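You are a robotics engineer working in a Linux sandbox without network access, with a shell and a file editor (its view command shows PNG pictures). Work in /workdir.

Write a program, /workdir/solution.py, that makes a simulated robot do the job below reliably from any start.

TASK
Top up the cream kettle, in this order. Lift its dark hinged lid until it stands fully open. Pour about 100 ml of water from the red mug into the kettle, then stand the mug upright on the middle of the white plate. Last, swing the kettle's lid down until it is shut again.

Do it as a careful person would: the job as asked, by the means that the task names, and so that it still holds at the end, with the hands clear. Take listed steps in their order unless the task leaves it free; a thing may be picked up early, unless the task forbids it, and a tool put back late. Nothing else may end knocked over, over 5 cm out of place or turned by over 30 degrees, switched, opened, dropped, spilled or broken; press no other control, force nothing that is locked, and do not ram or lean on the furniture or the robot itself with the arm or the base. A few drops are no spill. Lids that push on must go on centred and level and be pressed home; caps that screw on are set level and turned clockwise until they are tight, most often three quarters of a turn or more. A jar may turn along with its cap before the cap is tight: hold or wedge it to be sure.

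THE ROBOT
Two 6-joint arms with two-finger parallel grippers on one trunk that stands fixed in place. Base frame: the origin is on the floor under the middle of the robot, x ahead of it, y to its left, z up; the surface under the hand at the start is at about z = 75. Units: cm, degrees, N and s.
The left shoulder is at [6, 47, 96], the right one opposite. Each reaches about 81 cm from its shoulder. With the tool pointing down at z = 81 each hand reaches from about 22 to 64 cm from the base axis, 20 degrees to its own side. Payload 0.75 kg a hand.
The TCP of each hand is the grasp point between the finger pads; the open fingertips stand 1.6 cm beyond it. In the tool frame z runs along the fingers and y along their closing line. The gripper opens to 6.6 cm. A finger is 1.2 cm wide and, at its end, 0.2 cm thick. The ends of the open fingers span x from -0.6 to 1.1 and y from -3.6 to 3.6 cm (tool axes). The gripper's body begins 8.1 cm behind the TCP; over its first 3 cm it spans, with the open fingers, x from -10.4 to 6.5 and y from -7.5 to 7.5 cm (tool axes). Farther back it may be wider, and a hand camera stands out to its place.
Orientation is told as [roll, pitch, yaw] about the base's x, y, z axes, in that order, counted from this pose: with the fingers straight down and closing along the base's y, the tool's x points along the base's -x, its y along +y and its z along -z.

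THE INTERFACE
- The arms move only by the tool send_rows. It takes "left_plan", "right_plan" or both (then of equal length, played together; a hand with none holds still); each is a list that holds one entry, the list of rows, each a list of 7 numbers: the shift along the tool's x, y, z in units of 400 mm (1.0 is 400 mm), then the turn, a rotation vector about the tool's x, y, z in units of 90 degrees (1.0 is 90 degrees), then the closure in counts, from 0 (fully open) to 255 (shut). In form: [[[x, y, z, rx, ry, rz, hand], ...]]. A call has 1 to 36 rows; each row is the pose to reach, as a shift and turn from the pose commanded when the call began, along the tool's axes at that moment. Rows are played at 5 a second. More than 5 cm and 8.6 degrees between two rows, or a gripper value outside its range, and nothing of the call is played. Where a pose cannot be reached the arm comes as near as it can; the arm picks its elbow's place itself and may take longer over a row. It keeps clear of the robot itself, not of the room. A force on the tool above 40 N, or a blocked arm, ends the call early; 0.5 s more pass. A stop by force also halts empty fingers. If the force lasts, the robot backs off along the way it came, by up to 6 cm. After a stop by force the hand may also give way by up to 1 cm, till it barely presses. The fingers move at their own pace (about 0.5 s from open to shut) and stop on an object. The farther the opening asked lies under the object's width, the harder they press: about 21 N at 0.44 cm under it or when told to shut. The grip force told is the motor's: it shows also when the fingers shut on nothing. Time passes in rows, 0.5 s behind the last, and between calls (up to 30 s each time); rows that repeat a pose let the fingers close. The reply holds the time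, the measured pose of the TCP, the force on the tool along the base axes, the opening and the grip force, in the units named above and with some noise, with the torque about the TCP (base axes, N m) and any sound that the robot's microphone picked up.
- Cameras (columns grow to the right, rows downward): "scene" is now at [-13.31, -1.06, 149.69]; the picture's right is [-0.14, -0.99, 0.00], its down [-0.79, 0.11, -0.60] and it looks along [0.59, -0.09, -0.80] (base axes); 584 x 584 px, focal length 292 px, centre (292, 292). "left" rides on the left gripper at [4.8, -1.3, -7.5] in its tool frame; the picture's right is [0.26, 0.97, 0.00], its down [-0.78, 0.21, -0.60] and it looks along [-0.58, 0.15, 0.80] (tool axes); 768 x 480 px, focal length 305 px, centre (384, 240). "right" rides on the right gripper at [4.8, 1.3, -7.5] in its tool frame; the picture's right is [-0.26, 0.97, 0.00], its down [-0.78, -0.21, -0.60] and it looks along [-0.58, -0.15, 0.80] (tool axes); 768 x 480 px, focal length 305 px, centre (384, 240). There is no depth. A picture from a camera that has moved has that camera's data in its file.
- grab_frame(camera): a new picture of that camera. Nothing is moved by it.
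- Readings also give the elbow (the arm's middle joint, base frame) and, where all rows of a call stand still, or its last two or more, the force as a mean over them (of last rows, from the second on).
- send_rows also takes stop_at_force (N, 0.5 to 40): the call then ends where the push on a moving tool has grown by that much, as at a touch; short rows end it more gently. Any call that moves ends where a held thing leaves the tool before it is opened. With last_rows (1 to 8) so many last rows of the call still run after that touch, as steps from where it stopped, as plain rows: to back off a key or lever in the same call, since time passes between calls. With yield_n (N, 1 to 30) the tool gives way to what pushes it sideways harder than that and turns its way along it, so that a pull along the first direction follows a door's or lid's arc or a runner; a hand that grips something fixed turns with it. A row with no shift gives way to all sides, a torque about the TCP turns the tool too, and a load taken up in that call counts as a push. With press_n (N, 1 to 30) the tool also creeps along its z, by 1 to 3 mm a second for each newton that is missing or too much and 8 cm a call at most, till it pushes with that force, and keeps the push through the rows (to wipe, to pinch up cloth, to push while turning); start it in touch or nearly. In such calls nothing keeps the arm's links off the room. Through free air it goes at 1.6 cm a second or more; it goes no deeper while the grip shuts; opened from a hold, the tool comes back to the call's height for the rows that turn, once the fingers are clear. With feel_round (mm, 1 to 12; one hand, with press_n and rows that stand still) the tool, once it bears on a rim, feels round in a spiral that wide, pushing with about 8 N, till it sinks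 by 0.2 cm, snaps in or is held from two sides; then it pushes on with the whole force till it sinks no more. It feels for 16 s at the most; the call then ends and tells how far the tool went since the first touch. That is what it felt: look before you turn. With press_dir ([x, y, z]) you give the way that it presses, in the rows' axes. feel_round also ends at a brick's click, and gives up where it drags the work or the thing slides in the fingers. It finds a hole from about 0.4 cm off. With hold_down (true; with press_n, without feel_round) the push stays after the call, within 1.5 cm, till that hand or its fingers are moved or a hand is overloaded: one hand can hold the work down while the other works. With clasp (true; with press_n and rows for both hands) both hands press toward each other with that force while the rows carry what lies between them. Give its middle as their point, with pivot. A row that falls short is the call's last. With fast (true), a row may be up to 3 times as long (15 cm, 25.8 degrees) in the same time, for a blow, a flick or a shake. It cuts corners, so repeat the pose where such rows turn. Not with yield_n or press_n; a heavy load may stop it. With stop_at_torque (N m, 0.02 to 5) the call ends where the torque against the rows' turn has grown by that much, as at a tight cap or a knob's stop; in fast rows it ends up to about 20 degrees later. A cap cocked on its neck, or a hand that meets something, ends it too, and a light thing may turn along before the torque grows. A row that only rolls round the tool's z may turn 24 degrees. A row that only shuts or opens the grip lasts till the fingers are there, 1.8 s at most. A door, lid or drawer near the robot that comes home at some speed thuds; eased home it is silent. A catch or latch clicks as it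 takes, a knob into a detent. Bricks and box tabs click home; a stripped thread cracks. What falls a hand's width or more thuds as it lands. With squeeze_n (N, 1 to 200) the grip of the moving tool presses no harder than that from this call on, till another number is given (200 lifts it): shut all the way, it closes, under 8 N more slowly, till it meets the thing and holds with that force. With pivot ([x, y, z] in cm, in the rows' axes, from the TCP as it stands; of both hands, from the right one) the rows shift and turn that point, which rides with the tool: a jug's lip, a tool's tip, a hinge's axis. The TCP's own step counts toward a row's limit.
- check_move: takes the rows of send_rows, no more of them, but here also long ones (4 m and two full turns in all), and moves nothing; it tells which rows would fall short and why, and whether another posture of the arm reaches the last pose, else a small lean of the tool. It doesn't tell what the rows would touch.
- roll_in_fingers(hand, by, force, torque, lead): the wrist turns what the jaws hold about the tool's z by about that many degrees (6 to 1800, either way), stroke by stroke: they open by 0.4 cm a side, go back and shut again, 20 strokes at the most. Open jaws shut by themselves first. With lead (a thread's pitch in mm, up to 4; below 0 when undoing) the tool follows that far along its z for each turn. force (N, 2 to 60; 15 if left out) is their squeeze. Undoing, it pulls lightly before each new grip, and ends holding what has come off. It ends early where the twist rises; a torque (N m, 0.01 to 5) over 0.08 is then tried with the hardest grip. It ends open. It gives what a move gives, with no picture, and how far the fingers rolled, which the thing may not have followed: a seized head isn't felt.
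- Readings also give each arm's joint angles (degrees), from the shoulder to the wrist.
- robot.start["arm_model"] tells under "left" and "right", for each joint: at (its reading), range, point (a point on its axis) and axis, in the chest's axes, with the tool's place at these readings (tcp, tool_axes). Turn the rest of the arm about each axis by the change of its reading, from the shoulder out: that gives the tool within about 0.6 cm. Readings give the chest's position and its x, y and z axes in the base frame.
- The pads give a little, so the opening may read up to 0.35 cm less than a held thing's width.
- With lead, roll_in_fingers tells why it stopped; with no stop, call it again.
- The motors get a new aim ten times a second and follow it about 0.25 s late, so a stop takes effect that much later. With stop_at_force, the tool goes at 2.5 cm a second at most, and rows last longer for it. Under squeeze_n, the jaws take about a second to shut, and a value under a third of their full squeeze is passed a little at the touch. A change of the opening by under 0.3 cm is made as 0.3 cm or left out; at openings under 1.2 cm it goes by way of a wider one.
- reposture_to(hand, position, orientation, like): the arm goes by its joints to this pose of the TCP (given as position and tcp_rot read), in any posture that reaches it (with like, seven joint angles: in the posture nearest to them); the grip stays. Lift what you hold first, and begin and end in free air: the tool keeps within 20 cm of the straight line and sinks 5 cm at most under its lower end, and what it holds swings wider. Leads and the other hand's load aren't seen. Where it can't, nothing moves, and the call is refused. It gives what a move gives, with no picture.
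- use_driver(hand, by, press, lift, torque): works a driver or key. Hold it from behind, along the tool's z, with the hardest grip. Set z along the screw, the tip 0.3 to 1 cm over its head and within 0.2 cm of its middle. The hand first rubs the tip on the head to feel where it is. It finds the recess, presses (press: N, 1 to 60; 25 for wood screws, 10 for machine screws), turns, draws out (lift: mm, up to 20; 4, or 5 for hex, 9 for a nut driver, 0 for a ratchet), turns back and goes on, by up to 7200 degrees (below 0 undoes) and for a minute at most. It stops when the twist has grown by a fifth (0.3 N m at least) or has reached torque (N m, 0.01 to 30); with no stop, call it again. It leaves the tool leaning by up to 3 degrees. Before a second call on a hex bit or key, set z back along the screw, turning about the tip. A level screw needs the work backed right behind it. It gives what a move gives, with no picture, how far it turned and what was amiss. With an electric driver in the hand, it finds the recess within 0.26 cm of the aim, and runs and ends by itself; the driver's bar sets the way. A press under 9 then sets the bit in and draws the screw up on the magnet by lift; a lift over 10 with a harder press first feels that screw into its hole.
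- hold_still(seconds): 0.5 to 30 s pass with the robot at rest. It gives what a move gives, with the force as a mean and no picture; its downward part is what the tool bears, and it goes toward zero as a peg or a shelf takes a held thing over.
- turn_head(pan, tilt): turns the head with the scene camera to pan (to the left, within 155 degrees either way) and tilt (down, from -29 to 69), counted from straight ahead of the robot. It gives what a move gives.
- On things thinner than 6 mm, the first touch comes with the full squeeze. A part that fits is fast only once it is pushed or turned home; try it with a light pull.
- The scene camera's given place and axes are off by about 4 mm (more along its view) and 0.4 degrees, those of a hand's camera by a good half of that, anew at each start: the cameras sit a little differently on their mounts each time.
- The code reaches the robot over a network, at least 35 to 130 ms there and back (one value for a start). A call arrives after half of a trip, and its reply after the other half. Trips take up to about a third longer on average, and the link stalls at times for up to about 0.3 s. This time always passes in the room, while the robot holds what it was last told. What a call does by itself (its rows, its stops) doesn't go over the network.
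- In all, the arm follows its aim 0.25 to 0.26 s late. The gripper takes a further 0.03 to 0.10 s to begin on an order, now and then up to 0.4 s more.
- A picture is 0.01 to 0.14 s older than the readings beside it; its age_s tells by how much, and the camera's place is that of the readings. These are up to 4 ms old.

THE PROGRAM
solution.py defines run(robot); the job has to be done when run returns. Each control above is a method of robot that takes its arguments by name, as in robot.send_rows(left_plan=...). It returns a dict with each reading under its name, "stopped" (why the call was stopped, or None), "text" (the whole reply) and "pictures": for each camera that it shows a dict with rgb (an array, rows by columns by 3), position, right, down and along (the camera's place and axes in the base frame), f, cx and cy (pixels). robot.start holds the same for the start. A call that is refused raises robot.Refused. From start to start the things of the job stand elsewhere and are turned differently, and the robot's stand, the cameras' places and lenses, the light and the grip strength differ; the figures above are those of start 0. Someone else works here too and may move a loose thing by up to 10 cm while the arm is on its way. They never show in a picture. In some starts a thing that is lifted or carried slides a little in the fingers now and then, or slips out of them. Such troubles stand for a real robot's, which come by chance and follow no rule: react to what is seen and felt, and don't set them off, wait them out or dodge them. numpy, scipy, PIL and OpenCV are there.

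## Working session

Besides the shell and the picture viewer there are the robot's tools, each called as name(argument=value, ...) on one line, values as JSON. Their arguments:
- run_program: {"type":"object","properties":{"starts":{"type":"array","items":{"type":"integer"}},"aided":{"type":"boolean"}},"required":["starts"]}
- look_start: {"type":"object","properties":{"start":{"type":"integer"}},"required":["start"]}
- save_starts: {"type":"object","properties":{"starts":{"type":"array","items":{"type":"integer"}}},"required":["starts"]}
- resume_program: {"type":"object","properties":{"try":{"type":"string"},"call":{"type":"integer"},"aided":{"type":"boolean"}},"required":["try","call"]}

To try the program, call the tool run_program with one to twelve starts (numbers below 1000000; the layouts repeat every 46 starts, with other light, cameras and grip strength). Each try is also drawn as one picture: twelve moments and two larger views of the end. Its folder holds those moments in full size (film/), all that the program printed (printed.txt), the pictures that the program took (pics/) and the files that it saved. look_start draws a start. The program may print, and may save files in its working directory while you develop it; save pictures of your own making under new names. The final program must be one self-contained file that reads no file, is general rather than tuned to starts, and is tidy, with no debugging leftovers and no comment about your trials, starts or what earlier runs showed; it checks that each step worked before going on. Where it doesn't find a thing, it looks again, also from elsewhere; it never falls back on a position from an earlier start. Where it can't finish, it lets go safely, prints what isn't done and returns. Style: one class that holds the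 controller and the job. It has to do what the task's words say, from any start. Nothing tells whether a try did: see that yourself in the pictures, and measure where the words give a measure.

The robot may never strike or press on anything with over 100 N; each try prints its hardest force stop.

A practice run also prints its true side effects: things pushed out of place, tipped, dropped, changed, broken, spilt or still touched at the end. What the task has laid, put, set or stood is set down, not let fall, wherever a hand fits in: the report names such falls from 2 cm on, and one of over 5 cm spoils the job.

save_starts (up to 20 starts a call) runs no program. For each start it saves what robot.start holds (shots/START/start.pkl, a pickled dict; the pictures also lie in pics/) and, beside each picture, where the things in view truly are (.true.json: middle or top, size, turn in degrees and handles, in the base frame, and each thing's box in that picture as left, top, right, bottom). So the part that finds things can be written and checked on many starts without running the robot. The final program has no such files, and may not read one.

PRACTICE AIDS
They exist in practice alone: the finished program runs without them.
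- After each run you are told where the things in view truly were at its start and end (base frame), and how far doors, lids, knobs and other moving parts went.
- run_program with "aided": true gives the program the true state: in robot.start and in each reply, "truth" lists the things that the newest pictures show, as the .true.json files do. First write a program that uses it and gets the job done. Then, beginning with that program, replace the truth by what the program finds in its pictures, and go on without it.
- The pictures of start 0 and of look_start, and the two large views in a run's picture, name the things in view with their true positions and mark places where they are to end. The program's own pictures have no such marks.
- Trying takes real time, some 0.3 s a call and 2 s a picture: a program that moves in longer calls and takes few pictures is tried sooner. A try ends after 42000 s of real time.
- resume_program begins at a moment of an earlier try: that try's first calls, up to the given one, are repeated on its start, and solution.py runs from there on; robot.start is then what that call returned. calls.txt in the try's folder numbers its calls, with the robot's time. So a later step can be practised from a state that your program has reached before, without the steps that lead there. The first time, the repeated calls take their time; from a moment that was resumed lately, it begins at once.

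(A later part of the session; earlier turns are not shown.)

View /workdir/v/a.png

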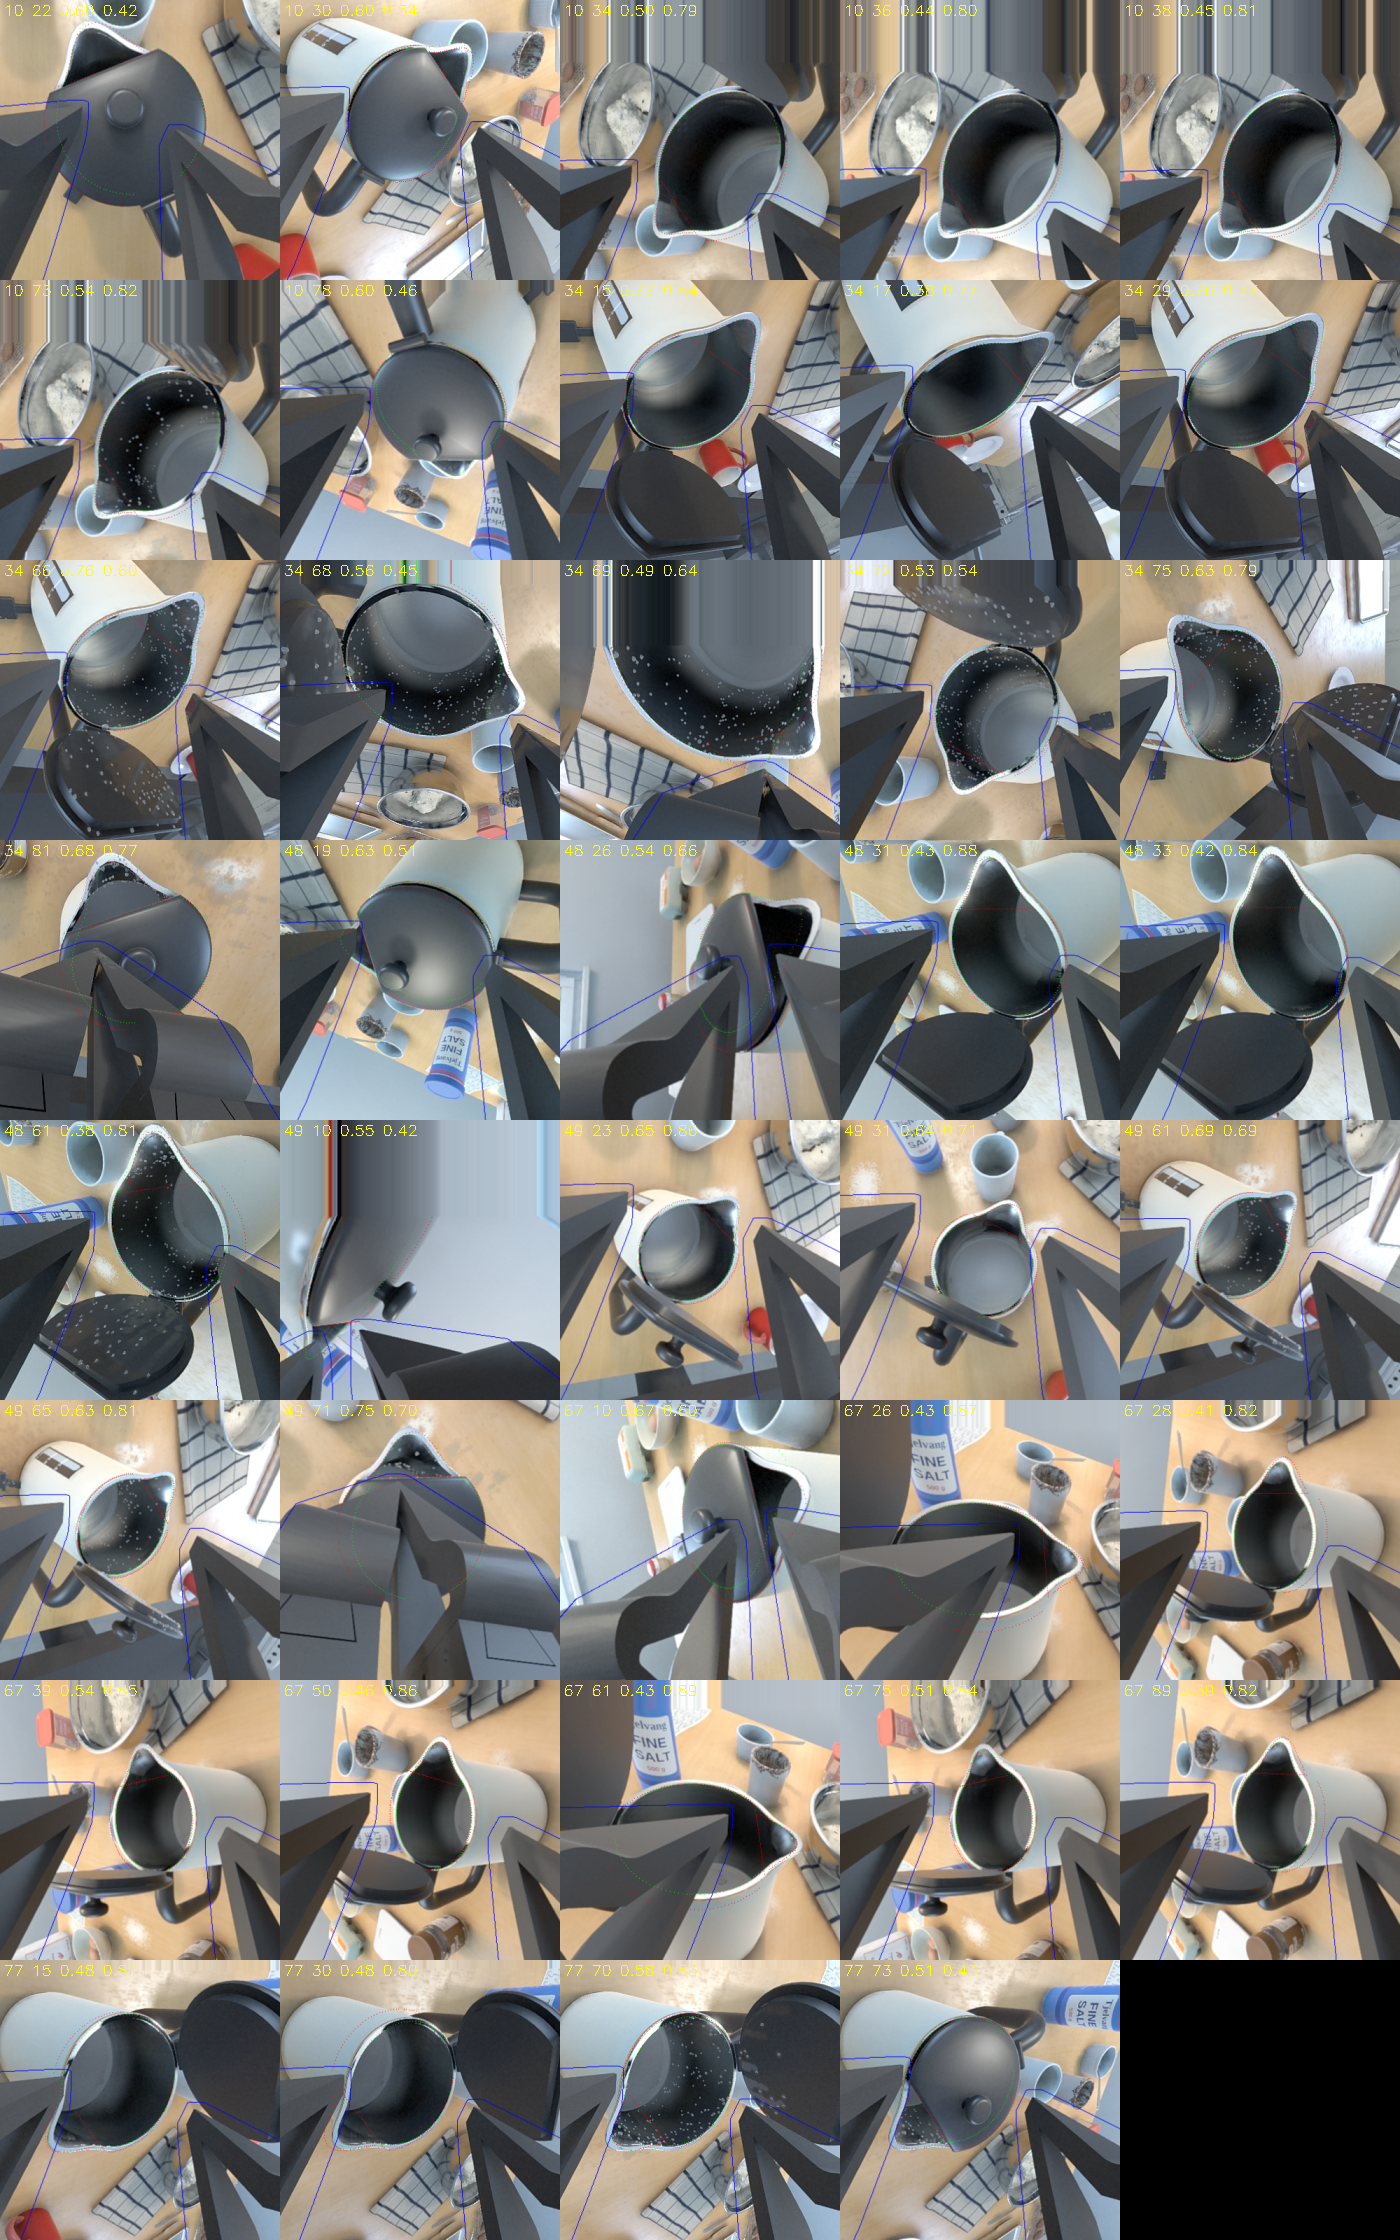

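```bash
cd /workdir; ls; ls src dev runs | head -150; wc -l src/*
```

```text
dev
mont.py
old
pics
runs
shots
solution.py
src
start0
summ.py
v
dev:
base.py
c1.py
c2.py
c3.py
c4.py
dev2.py
e1.py
e10.py
e11.py
e12.py
e13.py
e14.py
e2.py
e3.py
e4.py
e5.py
e6.py
e7.py
e8.py
e9.py
ed.py
f1.py
f2.py
f3.py
full.py
harness.py
hv.py
k1.py
k2.py
k3.py
kin.py
kl.py
kset.py
lay.py
lg.sh
lib.py
lp.py
mk.sh
pl.py
q.py
q1.py
q10.py
q11.py
q12.py
q13.py
q14.py
q15.py
q16.py
q2.py
q3.py
q4.py
q5.py
q6.py
q7.py
q8.py
q9.py
r1.py
r2.py
r3.py
r4.py
r5.py
res.py
sm.sh
t1.py
t10.py
t11.py
t2.py
t3.py
t4.py
t5.py
t6.py
t7.py
t8.py
t9.py
t_hand.py
t_scene.py
tile.py
vt.py
w1.py
z1.py
z2.py
z3.py
z4.py
z5.py
z6.py
z7.py

runs:
003_start0
004_start0
004_start1
005_start0
006_start0
007_start0
008_start0
008_start1
008_start2
009_start10
009_start20
010_start12
010_start20
010_start27
010_start32
011_start13
011_start20
012_start13
012_start20
012_start7
013_start1
013_start21
014_start12
015_start1
015_start33
015_start4
016_start14
016_start16
016_start22
016_start24
016_start33
016_start4
016_start6
016_start8
017_start14
017_start33
017_start4
018_start14
018_start33
018_start4
019_start0
019_start28
020_start13
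020_start20
020_start9
021_start11
021_start13
021_start20
021_start34
022_start10
022_start2
022_start21
022_start3
022_start31
022_start34
022_start35
022_start7
023_start3
024_start3
025_start3
026_start3
  222 src/a_geom.py
  120 src/b_arm.py
  255 src/c_vision.py
  213 src/d_plan.py
  247 src/e_ctrl.py
   73 src/f_lid.py
  176 src/g_job.py
 1306 total
```

```bash
cd /workdir; cat src/a_geom.py src/b_arm.py
```

```text
"""Top up the kettle: open its lid, pour 100 ml from the mug, stand the mug on the plate, shut the lid.

Lengths are in cm and angles in degrees. A pose is a 4 x 4 matrix, and most helpers also take arrays of them.
The frames of the kettle, the mug and the plate lie in the middle of the rim, x toward the handle and z up.
"""
import itertools

import cv2
import numpy as np
from scipy import ndimage, optimize
from scipy.sparse.csgraph import dijkstra
from scipy.spatial import cKDTree
from scipy.spatial.transform import Rotation, Slerp

X, Y, Z = np.eye(3)
POUR_ML = 100.0
TABLE_Z = 75.0

KETTLE_HEIGHT, KETTLE_R, MOUTH_R, SPOUT_REACH = 19.6, 5.85, 5.45, 2.15
LID_R, LID_CUT_X, LID_OPEN, LID_AJAR = 5.93, -4.25, 82.0, 3.0
HINGE, KNOB, KNOB_R = np.array([5.8, 0, 0.3]), np.array([-1.6, 0, 2.6]), 1.25
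MUG_HEIGHT, MUG_R, MUG_GLAZE_R, MUG_INNER_R, MUG_DEPTH = 9.5, 3.9, 3.78, 3.4, 8.9
ML_PER_CM = 35.2  # of water standing in the mug
BRIM = 0.1  # how high water stands over the lip before it runs
PLATE_HEIGHT, PLATE_R, PLATE_WELL = 2.2, 10.0, 0.8
DARK, PALE, RED, NOT_RED, WOOD = range(5)


# ---------------------------------------------------------------- geometry

def length(v):
    return np.linalg.norm(v, axis=-1)


def unit(v):
    return np.asarray(v, float) / length(v)[..., None]


def wrap(angle):
    return (angle + 180.0) % 360.0 - 180.0


def ramp(value, low, high):
    return np.clip((value - low) / (high - low), 0, 1)


def heading(angle):
    a = np.radians(angle)
    return np.stack([np.cos(a), np.sin(a), np.zeros_like(a)], -1)


def bearing(v):
    return np.degrees(np.arctan2(v[..., 1], v[..., 0]))


def shift(direction, distance=1.0):
    vector = np.asarray(distance)[..., None] * direction
    pose = np.tile(np.eye(4), vector.shape[:-1] + (1, 1))
    pose[..., :3, 3] = vector
    return pose


def turn(axis, angle):
    cross = np.pad(np.cross(np.eye(3), axis), (0, 1))
    a = np.radians(angle)[..., None, None]
    return np.eye(4) + np.sin(a) * cross + (1 - np.cos(a)) * cross @ cross


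def twist(vector):
    """The turn that a rotation vector stands for."""
    return turn(unit(vector + 1e-12), length(vector))


def twist_of(pose):
    return Rotation.from_matrix(pose[..., :3, :3]).as_rotvec(degrees=True)


def spot(pose):
    return pose[..., :3, 3]


def attitude(pose):
    return shift(-spot(pose)) @ pose


def yaw_of(pose):
    return bearing(pose[..., :3, 0])


def tilt_of(pose):
    return np.degrees(np.arccos(np.clip(pose[..., 2, 2], -1, 1)))


def upright(position, yaw):
    return shift(position) @ turn(Z, yaw)


def invert(pose):
    return np.linalg.inv(pose)


def place(pose, points):
    return points @ np.swapaxes(pose[..., :3, :3], -1, -2) + spot(pose)[..., None, :]


def paces(poses, step, swing):
    """How far along a path each of its poses lies, in paces of step cm or swing degrees."""
    moves = invert(poses[:-1]) @ poses[1:]
    return np.r_[0, np.cumsum(np.maximum(length(spot(moves)) / step, length(twist_of(moves)) / swing) + 1e-6)]


def resample(poses, marks, wanted):
    wanted = np.clip(wanted, marks[0], marks[-1])
    result = shift(np.column_stack([np.interp(wanted, marks, column) for column in spot(poses).T]))
    result[:, :3, :3] = Slerp(marks, Rotation.from_matrix(poses[:, :3, :3]))(wanted).as_matrix()
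    return result


def subdivide(poses, step, swing):
    marks = paces(poses, step, swing)
    return resample(poses, marks, np.linspace(0, marks[-1], int(marks[-1]) + 2))


def eased(poses, pace):
    """A path cut into runs of at most 36 rows, each of which starts and ends gently."""
    marks = paces(poses, 1.9 * pace, 4.0 * pace)
    runs = int(np.ceil(marks[-1] / 34))
    ease = (1 - np.cos(np.linspace(0, np.pi, int(marks[-1] / runs) + 3)[1:])) / 2
    return [resample(poses, marks, (done + ease) / runs * marks[-1]) for done in range(runs)]


def combinations(*choices):
    return np.array(list(itertools.product(*choices)), float).T


# ---------------------------------------------------------------- shapes, as clouds of surface points

def circle(radius, z=0.0, start=0.0, end=360.0, count=120):
    return radius * heading(np.linspace(start, end, count, endpoint=False)) + z * Z


def polyline(corners, gap):
    corners = np.asarray(corners, float)
    run = np.r_[0, np.cumsum(length(np.diff(corners, axis=0)))]
    at = np.linspace(0, run[-1], int(run[-1] / gap) + 2)
    return np.column_stack([np.interp(at, run, column) for column in corners.T])


def lathe(profile, gap):
    return np.vstack([circle(r, z, count=int(2 * np.pi * r / gap) + 1) for r, z in polyline(profile, gap)])


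def tube(corners, radius, gap):
    """A round bar along a line of (x, z) corners."""
    line = polyline([(x, 0, z) for x, z in corners], gap)
    side = np.cross(unit(np.gradient(line, axis=0)), Y)
    return np.vstack([line + a * side + b * Y for a, b, _ in circle(radius, count=int(2 * np.pi * radius / gap) + 1)])


def box(xs, ys, zs, gap):
    axes = [np.linspace(a, b, int(np.ceil(abs(b - a) / gap)) + 1) for a, b in (xs, ys, zs)]
    points = np.stack(np.meshgrid(*axes), -1).reshape(-1, 3)
    return points[((points == points.min(0)) | (points == points.max(0))).any(1)]


def painted(*parts):
    return np.vstack([p for p, _ in parts]), np.concatenate([np.full(len(p), colour) for p, colour in parts])


def lid_pose(angle):
    """The lid's pose in the kettle's frame."""
    return shift(HINGE) @ turn(Y, angle) @ shift(-HINGE)


def lid_shape(gap):
    dome = lathe([(0, 1.35), (2.5, 1.2), (4.5, 0.8), (LID_R, 0.35), (LID_R, 0.05), (0, 0.05)], gap)
    knob = lathe([(0, 0.45), (0.9, 0.45), (KNOB_R, 0), (0.4, -0.6), (0.4, -1.3)], gap)
    return np.vstack([dome[dome[:, 0] > LID_CUT_X], KNOB + knob])


def with_spout(points):
    """Draws points of the kettle's round wall out into its spout."""
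    beak = np.exp(-(bearing(-points) / 20) ** 2) * ramp(points[:, 2], -5, 0)
    return points + SPOUT_REACH * beak[:, None] * heading(bearing(points))


def kettle_shape(gap, lid_angle=None):
    body = with_spout(lathe([(KETTLE_R, 0), (7.6, -18.0)], gap))
    handle = tube([(6, -1.8), (9.8, -1.4), (11.6, -2.4), (12.4, -4.5), (12.5, -12.5), (11.4, -14.6), (7.5, -15.8)], 1.15, gap)
    parts = [(body, PALE), (lathe([(7.75, -18.2), (7.75, -KETTLE_HEIGHT)], gap), DARK), (handle, DARK)]
    if lid_angle is not None:
        mouth = np.vstack([body[body[:, 2] > -gap / 2] * share for share in np.arange(0.9, 0, -gap / 8)])
        parts += [(mouth, DARK), (place(lid_pose(lid_angle), lid_shape(gap)), DARK)]
    return painted(*parts)


def mug_shape(gap):
    handle = tube([(3.9, -1.7), (5.6, -1.4), (6.7, -2.3), (7.0, -3.8), (6.2, -5.8), (3.9, -7.6)], 0.75, gap)
    return painted((lathe([(MUG_R, -0.2), (MUG_R, -MUG_HEIGHT), (0, -MUG_HEIGHT)], gap), RED), (handle, RED),
                   (lathe([(MUG_GLAZE_R, 0), (0, 0)], gap), NOT_RED))


def plate_shape(gap):
    return painted((lathe([(PLATE_R, 0), (6, PLATE_WELL - PLATE_HEIGHT), (0, PLATE_WELL - PLATE_HEIGHT)], gap), PALE))


def finger_shape(side, opening, gap):
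    """One finger in the tool's frame: a wedge that widens from its tip toward the rail."""
    slices = []
    for z in np.r_[np.arange(1.6, -4.2, -gap), np.arange(-4.2, -7.6, -gap)]:
        t = min(1.0, (1.6 - z) / 5.8)
        slices.append(box((-0.35 - 1.95 * t, 0.85 + 1.5 * t), (0, 0.2 + 2.2 * t), (z, z), gap))
    return (np.vstack(slices) + opening / 2 * Y) * [1, side, 1]


def hand_shape(gap, opening=None):
    """The rail, the motor, the wrist, the camera brackets and, given their opening, the fingers."""
    parts = [box((-3.3, 2), (-7.5, 7.5), (-9.8, -7.5), gap), box((-3.5, 2.5), (-3, 3), (-23, -9.8), gap),
             box((-10.6, -3.5), (-2.6, 2.6), (-13.3, -9.3), gap), box((2, 6.5), (-2.8, 2.8), (-9.2, -7), gap)]
    return np.vstack(parts + [finger_shape(side, opening, gap / 2) for side in (-1, 1) if opening is not None])


# ---------------------------------------------------------------- the arms and the room round them

SHOULDERS = {"left": np.array([6.0, 47.0, 96.0]), "right": np.array([6.0, -47.0, 96.0])}
UPPER_ARM, FOREARM, WRIST_TO_TCP, UPPER_ARM_KINK = 30.585, 30.0, 19.98, 11.24
LOWEST = np.array([-175, -104, 2, -175, 6, -175])  # the wrist is kept bent one way, off its singular pose
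HIGHEST = np.array([175, 70, 150, 175, 126, 175])
JOINT_PLAY = np.array([0.25, 1.05, 0.45, 0.4, 0.35, 0.4])  # how far friction holds each joint behind its command
JOINT_SAG = np.array([0, -0.3, 0, 0, 0, 0])  # and how far the arm's weight does
FULL_OPENING = 6.6
TRUNK_FRONT, TRUNK_TOP = 19.0, 84.0
DOWN = turn(Y, 180)


def joints_of(hand, tool):
    wrist = spot(tool) - WRIST_TO_TCP * tool[..., :3, 2] - SHOULDERS[hand]
    reach = length(wrist)

    def corner(near, far):
        return np.degrees(np.arccos(np.clip((near ** 2 + reach ** 2 - far ** 2) / (2 * near * reach), -1, 1)))

    slope = np.degrees(np.arccos(wrist[..., 2] / reach))
    upper, fore = slope - corner(UPPER_ARM, FOREARM) - UPPER_ARM_KINK, slope + corner(FOREARM, UPPER_ARM)
    rest = turn(Y, -fore) @ turn(Z, -bearing(wrist)) @ tool
    return np.stack([bearing(wrist), upper, fore - upper,
                     bearing(rest[..., :2, 2]), tilt_of(rest), bearing(rest[..., 2, :2] * [-1, 1])], -1)


def tool_of(hand, joints):
    waist, shoulder, elbow, roll, bend, spin = np.moveaxis(joints, -1, 0)
    return (shift(SHOULDERS[hand]) @ turn(Z, waist) @ turn(Y, shoulder + UPPER_ARM_KINK) @ shift(Z, UPPER_ARM)
            @ turn(Y, elbow - UPPER_ARM_KINK) @ shift(Z, FOREARM)
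            @ turn(Z, roll) @ turn(Y, bend) @ turn(Z, spin) @ shift(Z, WRIST_TO_TCP))


def parking(hand):
    outward = 18 * np.sign(SHOULDERS[hand][1])
    return upright(SHOULDERS[hand] + 30 * heading(outward) + 19 * Z, outward) @ DOWN


def unease(margin):
    """The cost of a margin: none from 1 on, and growing without bound as it shrinks to nothing."""
    return np.where(margin > 0, (1 / np.clip(margin, 1e-3, 1) - 1) ** 2, np.inf)


def strain(hand, tools):
    """The cost of poses for being near full stretch, a joint's limit, or the hand meeting its own arm."""
    joints = joints_of(hand, tools)
    forearm = turn(Z, -joints[..., 5]) @ turn(Y, -joints[..., 4])
    bracket = place(np.swapaxes(forearm, -1, -2), np.array([[-10.6, -2.6, 6.7], [-10.6, 2.6, 6.7]]))
    margins = [ramp(joints[..., 2], 39, 58),
               ramp(length((spot(tools) - SHOULDERS[hand])[..., :2]), 13, 21),
               ramp(np.minimum(joints - LOWEST, HIGHEST - joints).min(-1), 0, 16),
               ramp(length(np.maximum(bracket, [-np.inf, -np.inf, 0])).min(-1), 4, 7)]
    return unease(np.array(margins)).sum(0)


def crowding(hand, tools, room, body, wanted):
    """The cost of poses for bringing a cloud or the forearm nearer than wanted to the things, the table or the trunk."""
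    points = place(tools, body)
    trunk = np.hypot(np.maximum(points[..., 0] - TRUNK_FRONT, 0), np.maximum(points[..., 2] - TRUNK_TOP, 0))
    gaps = np.min([room.query(points, distance_upper_bound=wanted)[0], points[..., 2] - TABLE_Z, trunk], 0)
    straight = tool_of(hand, joints_of(hand, tools) * [1, 1, 1, 0, 0, 0])
    forearm = place(straight, np.outer(WRIST_TO_TCP + np.arange(0, FOREARM, 3), -Z))
    arm_gaps = room.query(forearm, distance_upper_bound=wanted + 3)[0] - 3
    return unease(ramp(np.minimum(gaps.min(-1), arm_gaps.min(-1)), 0.8, wanted))


def route(hand, start, goal, room, body, rng, mug_in_tool=None):
    """A clear path between two poses through a random web of waypoints; a held mug is kept from tipping.

    However crowded the start is, the hand may leave it by backing out or rising straight up.
    """
    count, to_wrist = 160, shift(Z, -WRIST_TO_TCP)
    ends, exits = np.array([[start, goal], [start @ shift(Z, -8), shift(Z, 8) @ start]]) @ to_wrist
    share = rng.uniform(0, 1, count)
    like = attitude(resample(ends, [0, 1], rng.uniform(-0.5, 1.5, count)))
    if mug_in_tool is None:
        level = np.tile(DOWN, (count, 1, 1))
    else:
        level = turn(Z, yaw_of(like @ mug_in_tool)) @ attitude(invert(mug_in_tool))
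    like[::2] = level[::2]
    spin = turn(Z, rng.uniform(-180, 180, count) * rng.choice([0, 0.3, 1], count))
    scatter = rng.normal([0, 0, 4], 6, (count, 3))
    web = shift(spot(resample(ends, [0, 1], share)) + scatter) @ spin @ like
    nodes = np.concatenate([ends, exits, web[strain(hand, web @ invert(to_wrist)) < 2]])
    joints = joints_of(hand, nodes @ invert(to_wrist))
    costs = length((joints[:, None] - joints) * [1, 1, 0.6, 0.3, 0.4, 0.2]) + 3

    def leg(a, b):
        return subdivide(nodes[[a, b]], 1.5, 4) @ invert(to_wrist)

    def hardship(a, b):
        tools = leg(a, b)
        if np.abs(np.diff(joints_of(hand, tools), axis=0)).max() > 30:
            return np.inf
        each = crowding(hand, tools, room, body, 5.0)
        if a == 0 and b in (2, 3):
            each = np.minimum(each, 10)
        each += strain(hand, tools)
        if mug_in_tool is not None:
            tilts = tilt_of(tools @ mug_in_tool)
            each += np.where(tilts > 5 + tilt_of([start, goal] @ mug_in_tool).max(), np.inf, tilts / 30)
        at_an_end = np.min([length(spot(tools) - spot(end)) + length(twist_of(invert(end) @ tools)) / 4 for end in (start, goal)], 0) < 3
        return 4 * np.where(at_an_end, np.minimum(each, 10), each).sum()

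    judged = set()
    while True:
        total, before = dijkstra(costs, indices=0, return_predecessors=True)
        if total[1] > 2000:
            raise RuntimeError(f"the {hand} arm has no clear way")
        legs = [(before[1], 1)]
        while legs[0][0]:
            legs.insert(0, (before[legs[0][0]], legs[0][0]))
        if judged.issuperset(legs):
            return [leg(a, b) for a, b in legs]
        for a, b in set(legs) - judged:
            costs[a, b] = costs[b, a] = costs[a, b] + hardship(a, b)
            judged.update([(a, b), (b, a)])
```

```bash
cd /workdir; cat src/c_vision.py
```

```text
# ---------------------------------------------------------------- pictures

def project(view, points):
    """Pixel places (column, row) of points; the middle of the first pixel is (0, 0)."""
    ray = np.asarray(points) - view["position"]
    scale = view["f"] / np.maximum(ray @ view["along"], 0.3)
    return np.stack([view["cx"] - 0.5 + ray @ view["right"] * scale, view["cy"] - 0.5 + ray @ view["down"] * scale], -1)


def sample(image, pixels):
    """Values of a one-channel image at pixel places, NaN outside it."""
    return ndimage.map_coordinates(image, [pixels[..., 1], pixels[..., 0]], order=1, cval=np.nan)


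def level_grid(centre, half, cell):
    steps = np.arange(-half, half + cell / 2, cell)
    return centre + steps[:, None, None] * X + steps[None, :, None] * Y


def colour_maps(view):
    """How much of each of the five colours every pixel has, with the wooden table as the reference."""
    rgb = view["rgb"].astype(np.float32)
    table = project(view, level_grid(np.array([50, 0, TABLE_Z]), 40, 1.0)).reshape(-1, 2)
    seen = np.column_stack([sample(rgb[..., k], table) for k in range(3)])
    wood = seen[seen[:, 0] > 1.25 * seen[:, 2] + 8]
    if len(wood) > 50:
        rgb *= np.array([185, 148, 100], np.float32) / np.median(wood, 0)
    r, g, b = rgb.transpose(2, 0, 1)
    grey = 1 - ramp((r - b) / (r + b + 20), 0.1, 0.22)
    red = ramp((r - g) / (r + g + 20), 0.17, 0.33)
    light = ramp(g, 85, 125)
    return np.stack([(1 - light) * np.maximum(grey, 1 - ramp(r, 50, 90)) * (1 - red), light * grey, red, 1 - red,
                     (1 - grey) * (1 - red) * ramp(r, 50, 90)])


def render(view, points):
    """The indices of a cloud's points that are the nearest in their pixels."""
    pixels = np.rint(project(view, points)).astype(int)
    order = np.argsort(points @ view["along"])
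    _, first = np.unique(pixels[order, 0] * 100003 + pixels[order, 1], return_index=True)
    return order[first]


def agreement(view, maps, points, colours):
    """The share of the points (last but one axis) that show their colour."""
    pixels = project(view, points)
    total = sum(np.nan_to_num(sample(maps[c], pixels[..., colours == c, :])).sum(-1) for c in np.unique(colours))
    return total / len(colours)


def outline_share(view, points, colours):
    """The share of a painted cloud's outline along which the picture has an edge."""
    shown = render(view, points)
    pixels = np.rint(project(view, points[shown])).astype(int)
    corner = pixels.min(0) - 6
    mask = np.zeros((pixels.max(0) - corner + 7)[::-1], np.uint8)
    mask[pixels[:, 1] - corner[1], pixels[:, 0] - corner[0]] = 1
    mask = cv2.morphologyEx(mask, cv2.MORPH_CLOSE, np.ones((3, 3), np.uint8))
    rows, columns = np.nonzero(mask > cv2.erode(mask, np.ones((3, 3), np.uint8)))
    down, right = np.gradient(ndimage.gaussian_filter(mask.astype(float), 1.5))
    normals = unit(np.column_stack([right[rows, columns], down[rows, columns]]) + 1e-9)
    probes = np.column_stack([columns, rows]) + corner
    step = [np.nan_to_num(sample(c, probes + 1.5 * normals) - sample(c, probes - 1.5 * normals))
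            for c in np.log(view["rgb"].astype(np.float32) + 20).transpose(2, 0, 1)]
    return ramp(np.abs(step).max(0), 0.08, 0.25).mean()


def match_shape(view, maps, shape, position, yaws):
    """Slides and turns an upright shape near a place till it covers most of its colours."""
    points, colours = shape

    def slide(start, yaw, half, cell):
        turned = place(turn(Z, yaw), points)
        shown = render(view, start + turned)
        places = level_grid(start, half, cell).reshape(-1, 3)
        shares = agreement(view, maps, places[:, None] + turned[shown], colours[shown])
        return {"score": (shares.max() - 0.25) * len(shown), "share": shares.max(), "at": places[shares.argmax()], "yaw": yaw}

    def best_of(start, some_yaws, half, cell):
        return max((slide(start, yaw, half, cell) for yaw in some_yaws), key=lambda found: found["score"])

    best = best_of(slide(position, yaws[0], 3.0, 0.6)["at"], yaws, 1.0, 0.5)
    if len(yaws) > 1:
        best = best_of(best["at"], best["yaw"] + np.arange(-8, 9, 2), 0.6, 0.2)
    best = slide(best["at"], best["yaw"], 0.5, 0.1)
    pose = upright(best["at"], best["yaw"])
    return {"pose": pose, "score": best["score"], "quality": best["share"] * outline_share(view, place(pose, points), colours)}


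def likely_places(view, maps, shape, height, ring, count):
    """Places on the table where the picture shows the round part of a shape and little of its colour beside it."""
    points, colours = shape
    places = level_grid(np.array([50, 0, TABLE_Z + height]), 62, 1.0)[25:92]
    middle = places[33, 62]
    shown = render(view, middle + points)
    shown = shown[np.hypot(points[shown, 0], points[shown, 1]) < ring - 1.5]
    shown = shown[::len(shown) // 150 + 1]
    score = np.min([agreement(view, maps, places[:, :, None] + points[part], colours[part])
                    for part in (shown[colours[shown] == c] for c in np.unique(colours[shown]))], 0)
    around = circle(ring, count=24)
    score -= 0.5 * agreement(view, maps, places[:, :, None] + around, np.full(24, colours[shown].min()))
    peaks = np.argwhere(score == ndimage.maximum_filter(score, 9))
    return [places[i, j] for i, j in sorted(peaks, key=lambda ij: -score[ij[0], ij[1]])[:count]]


def find_shape(view, maps, shape, height, ring, yaws):
    """The best match for an upright shape anywhere on the table."""
    matches = [match_shape(view, maps, shape, position, yaws) for position in likely_places(view, maps, shape, height, ring, 4)]
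    return max(matches, key=lambda match: match["quality"])


def find_things(view):
    """The matches for those of the kettle, the mug and the plate that a picture of the head camera shows."""
    maps, all_round = colour_maps(view), range(0, 360, 10)
    kettle = find_shape(view, maps, kettle_shape(0.22, 0.0), KETTLE_HEIGHT, 9.5, all_round)
    mug = find_shape(view, maps, mug_shape(0.18), MUG_HEIGHT, 6.5, all_round)
    maps[PALE, silhouette(view, place(mug["pose"], mug_shape(1.0)[0]), 1)] = 0.8
    plate = find_shape(view, maps, plate_shape(0.22), PLATE_HEIGHT, 11.6, [0])
    if length((spot(mug["pose"]) - spot(plate["pose"]))[:2]) < PLATE_R:
        ray = view["position"] - spot(mug["pose"])
        mug["pose"] = shift(ray, PLATE_WELL / ray[2]) @ mug["pose"]
    return {name: match for name, match, least in (("kettle", kettle, 0.45), ("mug", mug, 0.4), ("plate", plate, 0.5))
            if match["quality"] > least}


def silhouette(view, points, margin):
    """The pixels that a convex cloud covers."""
    mask = np.zeros(view["rgb"].shape[:2], np.uint8)
    cv2.fillConvexPoly(mask, cv2.convexHull(project(view, points).astype(np.int32)), 1)
    return cv2.dilate(mask, np.ones((2 * margin + 1,) * 2, np.uint8)) > 0


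def finger_mask(view, tool, opening):
    """Where a hand camera sees its own fingers."""
    fingers = [finger_shape(side, opening, 0.6) for side in (-1, 1)]
    return np.any([silhouette(view, place(tool, finger[(finger[:, 2] > back) & (finger[:, 2] < front)]), 10)
                   for finger in fingers for back, front in ((-4.3, 2), (-7, -4.1))], 0)


def brightness(view):
    """A picture in which the lid is dark against the kettle and the table."""
    image = np.log(view["rgb"].astype(np.float32) + 15) @ np.float32([1.3, 0, -0.75])
    return np.where(view["hidden"], np.nan, cv2.GaussianBlur(image, (0, 0), 0.8))


def warmth(view):
    """A picture in which white glaze is dark against the mug's red and the table."""
    image = np.log(view["rgb"].astype(np.float32) + 15) @ np.float32([1.2, -0.6, -0.6])
    return np.where(view["hidden"], np.nan, cv2.GaussianBlur(image, (0, 0), 0.8))


def edge(points, sign=1.0):
    """An edge along points that run anticlockwise from above; sign 1: the feature grows outward, 0: either way."""
    return np.column_stack([points, unit(np.gradient(points, axis=0)), np.full(len(points), sign)])


def search_edges(view, feature, edges, pose, reach, scales):
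    """Moves a level outline over the picture, by scales nearer and farther too; gives the poses that meet most edges."""
    cell, half, span = 0.15, 80, int(reach / 0.15)
    plan = sample(feature, project(view, level_grid(spot(pose), (span + half) * cell, cell)))
    slopes = [np.nan_to_num(s) for s in np.gradient(cv2.GaussianBlur(plan, (0, 0), 1.2))]
    slopes = [s - cv2.GaussianBlur(s, (0, 0), 3.0) for s in slopes]
    slopes = [np.float32(s / (np.hypot(*slopes) + 0.025)) for s in slopes]
    points = place(attitude(pose), edges[:, :3])
    outward = np.cross(place(attitude(pose), edges[:, 3:6]), Z) * edges[:, 6:]
    scores = np.zeros((len(scales), 2 * span + 1, 2 * span + 1))
    for score, scale in zip(scores, scales):
        for slope, part in zip(slopes, outward.T):
            kernel = np.zeros((2 * half + 1,) * 2, np.float32)
            np.add.at(kernel, tuple((np.rint(points[:, :2] * scale / cell).astype(int) + half).T), part)
            score += cv2.filter2D(slope, -1, kernel)[half:-half, half:-half]
    peaks = np.argwhere(scores == ndimage.maximum_filter(scores, (5, 7, 7)))
    poses = []
    for layer, *cells in peaks[np.argsort(-scores[tuple(peaks.T)])[:5]]:
        seen = spot(pose) + np.r_[(np.array(cells) - span) * cell, 0]
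        poses.append(shift(view["position"] + (seen - view["position"]) / scales[layer]) @ attitude(pose))
    return poses


def fit_edges(view, feature, edges, pose, leeway, widths=(0.6, 0.35, 0.2, 0.12)):
    """Draws a pose onto the picture's edges, searching ever narrower bands.

    leeway tells how freely it may shift and turn. Returns the pose and the share of the edges in view that were met.
    """
    def posed(change):
        return pose @ shift(change[:3]) @ twist(change[3:])

    def misses(change):
        return ((project(view, place(posed(change), edges[:, :3])) - found) * normals).sum(1)

    def residuals(change):
        miss = misses(change) / (band / 5)
        return np.r_[weight * np.sign(miss) * band / 5 * np.sqrt(np.log1p(miss ** 2)), 3 * change / leeway]

    change = np.zeros(6)
    for width in widths:
        now = posed(change)
        pixels = project(view, place(now, edges[:, :3]))
        along = unit(project(view, place(now, edges[:, :3] + 0.01 * edges[:, 3:6])) - pixels)
        normals = np.column_stack([-along[:, 1], along[:, 0]])
        band = max(3.0, width * view["f"] / length(spot(now) - view["position"]))
        steps = np.arange(-band, band + 0.01, 0.25)
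        probes = pixels[:, None] + steps[:, None] * normals[:, None]
        rise = np.nan_to_num(sample(feature, probes + normals[:, None]) - sample(feature, probes - normals[:, None]))
        rise = ndimage.gaussian_filter(rise, (0.6, 1.5))
        rise = np.where(edges[:, 6:] == 0, np.abs(rise), rise * edges[:, 6:])
        found = pixels + steps[rise.argmax(1), None] * normals
        weight = ramp(rise.max(1), 0.025, 0.08)
        change = optimize.least_squares(residuals, change, max_nfev=25).x
    in_view = max(np.isfinite(sample(feature, pixels)).sum(), 0.3 * len(edges))
    return posed(change), np.sum(weight * (np.abs(misses(change)) < max(1.5, band / 3))) / in_view


def handle_turn(view, mug):
    """How far the mug's handle is turned from where its pose has it."""
    points = mug_shape(0.5)[0]
    body = silhouette(view, place(mug, points[points[:, 0] <= MUG_R]), 4)
    red, green = view["rgb"].astype(np.float32).transpose(2, 0, 1)[:2]
    evidence = np.where(body | view["hidden"], 0, ramp((red - green) / (red + green + 20), 0.13, 0.26) - 0.4)
    turns = np.arange(-180, 180, 3.0)
    scores = np.nan_to_num(sample(evidence, project(view, place(mug @ turn(Z, turns), points[points[:, 0] > 5])))).mean(1)
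    return turns[np.argmax(ndimage.gaussian_filter1d(scores, 1, mode="wrap") - np.abs(turns) / 2000)]


def water_depth(view, mug):
    """How far under the rim the far inner wall of a standing mug turns from warm white to the water's blue."""
    depths = np.arange(1.0, MUG_DEPTH + 0.6, 0.02)
    far_side = bearing(-spot(invert(mug) @ view["pose"]))
    wall = MUG_INNER_R * heading(far_side + np.arange(-45, 45)) - depths[:, None, None] * Z
    tint = sample(np.log(view["rgb"] + 8.0) @ [1, -0.5, -0.5], project(view, place(mug, wall)))
    change = ndimage.gaussian_filter1d(np.nan_to_num(tint), 5, 0, order=1, mode="nearest")
    change -= ndimage.gaussian_filter1d(change, 20, 0, mode="nearest")
    return depths[np.median(ndimage.uniform_filter1d(change, 10, 1), 1).argmin()]


def bare_share(view, maps, points):
    """The share of the points (last but one axis) at which a picture shows the bare table."""
    return agreement(view, maps, points, np.full(points.shape[-2], WOOD))


def lid_edges(eye):
    """The shut lid's edges as they show from a place in the kettle's frame; its near side is dark down to the rim."""
    sides = np.vstack([edge(circle(LID_R, 0.3, start, start + 110, 50)) for start in (22, -132)])
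    sides[np.sum((eye - sides[:, :3])[:, :2] * sides[:, :2], 1) > 0, 2] = 0
    front = np.vstack([edge(with_spout(circle(MOUTH_R, 0, 148, 214, 36))),
                       edge(polyline([(LID_CUT_X, 3.6, 0.4), (LID_CUT_X, -3.6, 0.4)], 0.2), 0)])
    edges = np.vstack([sides, front[eye[0] - front[:, 0] < 0.9 * eye[2]]])
    return edges[length(np.cross(KNOB - eye, unit(edges[:, :3] - eye))) > KNOB_R]


MUG_RIM, PLATE_RIM = edge(circle(MUG_GLAZE_R)), edge(circle(PLATE_R))
MOUTH_RIM = edge(with_spout(circle(MOUTH_R, 0, 20, 340)))
LOOSE, STANDING, IN_HAND = np.array([[9, 9, 9, 6, 6, 10], [9, 9, 0.3, 0.7, 0.7, 10], [1, 0.15, 1, 8, 30, 10]])
```

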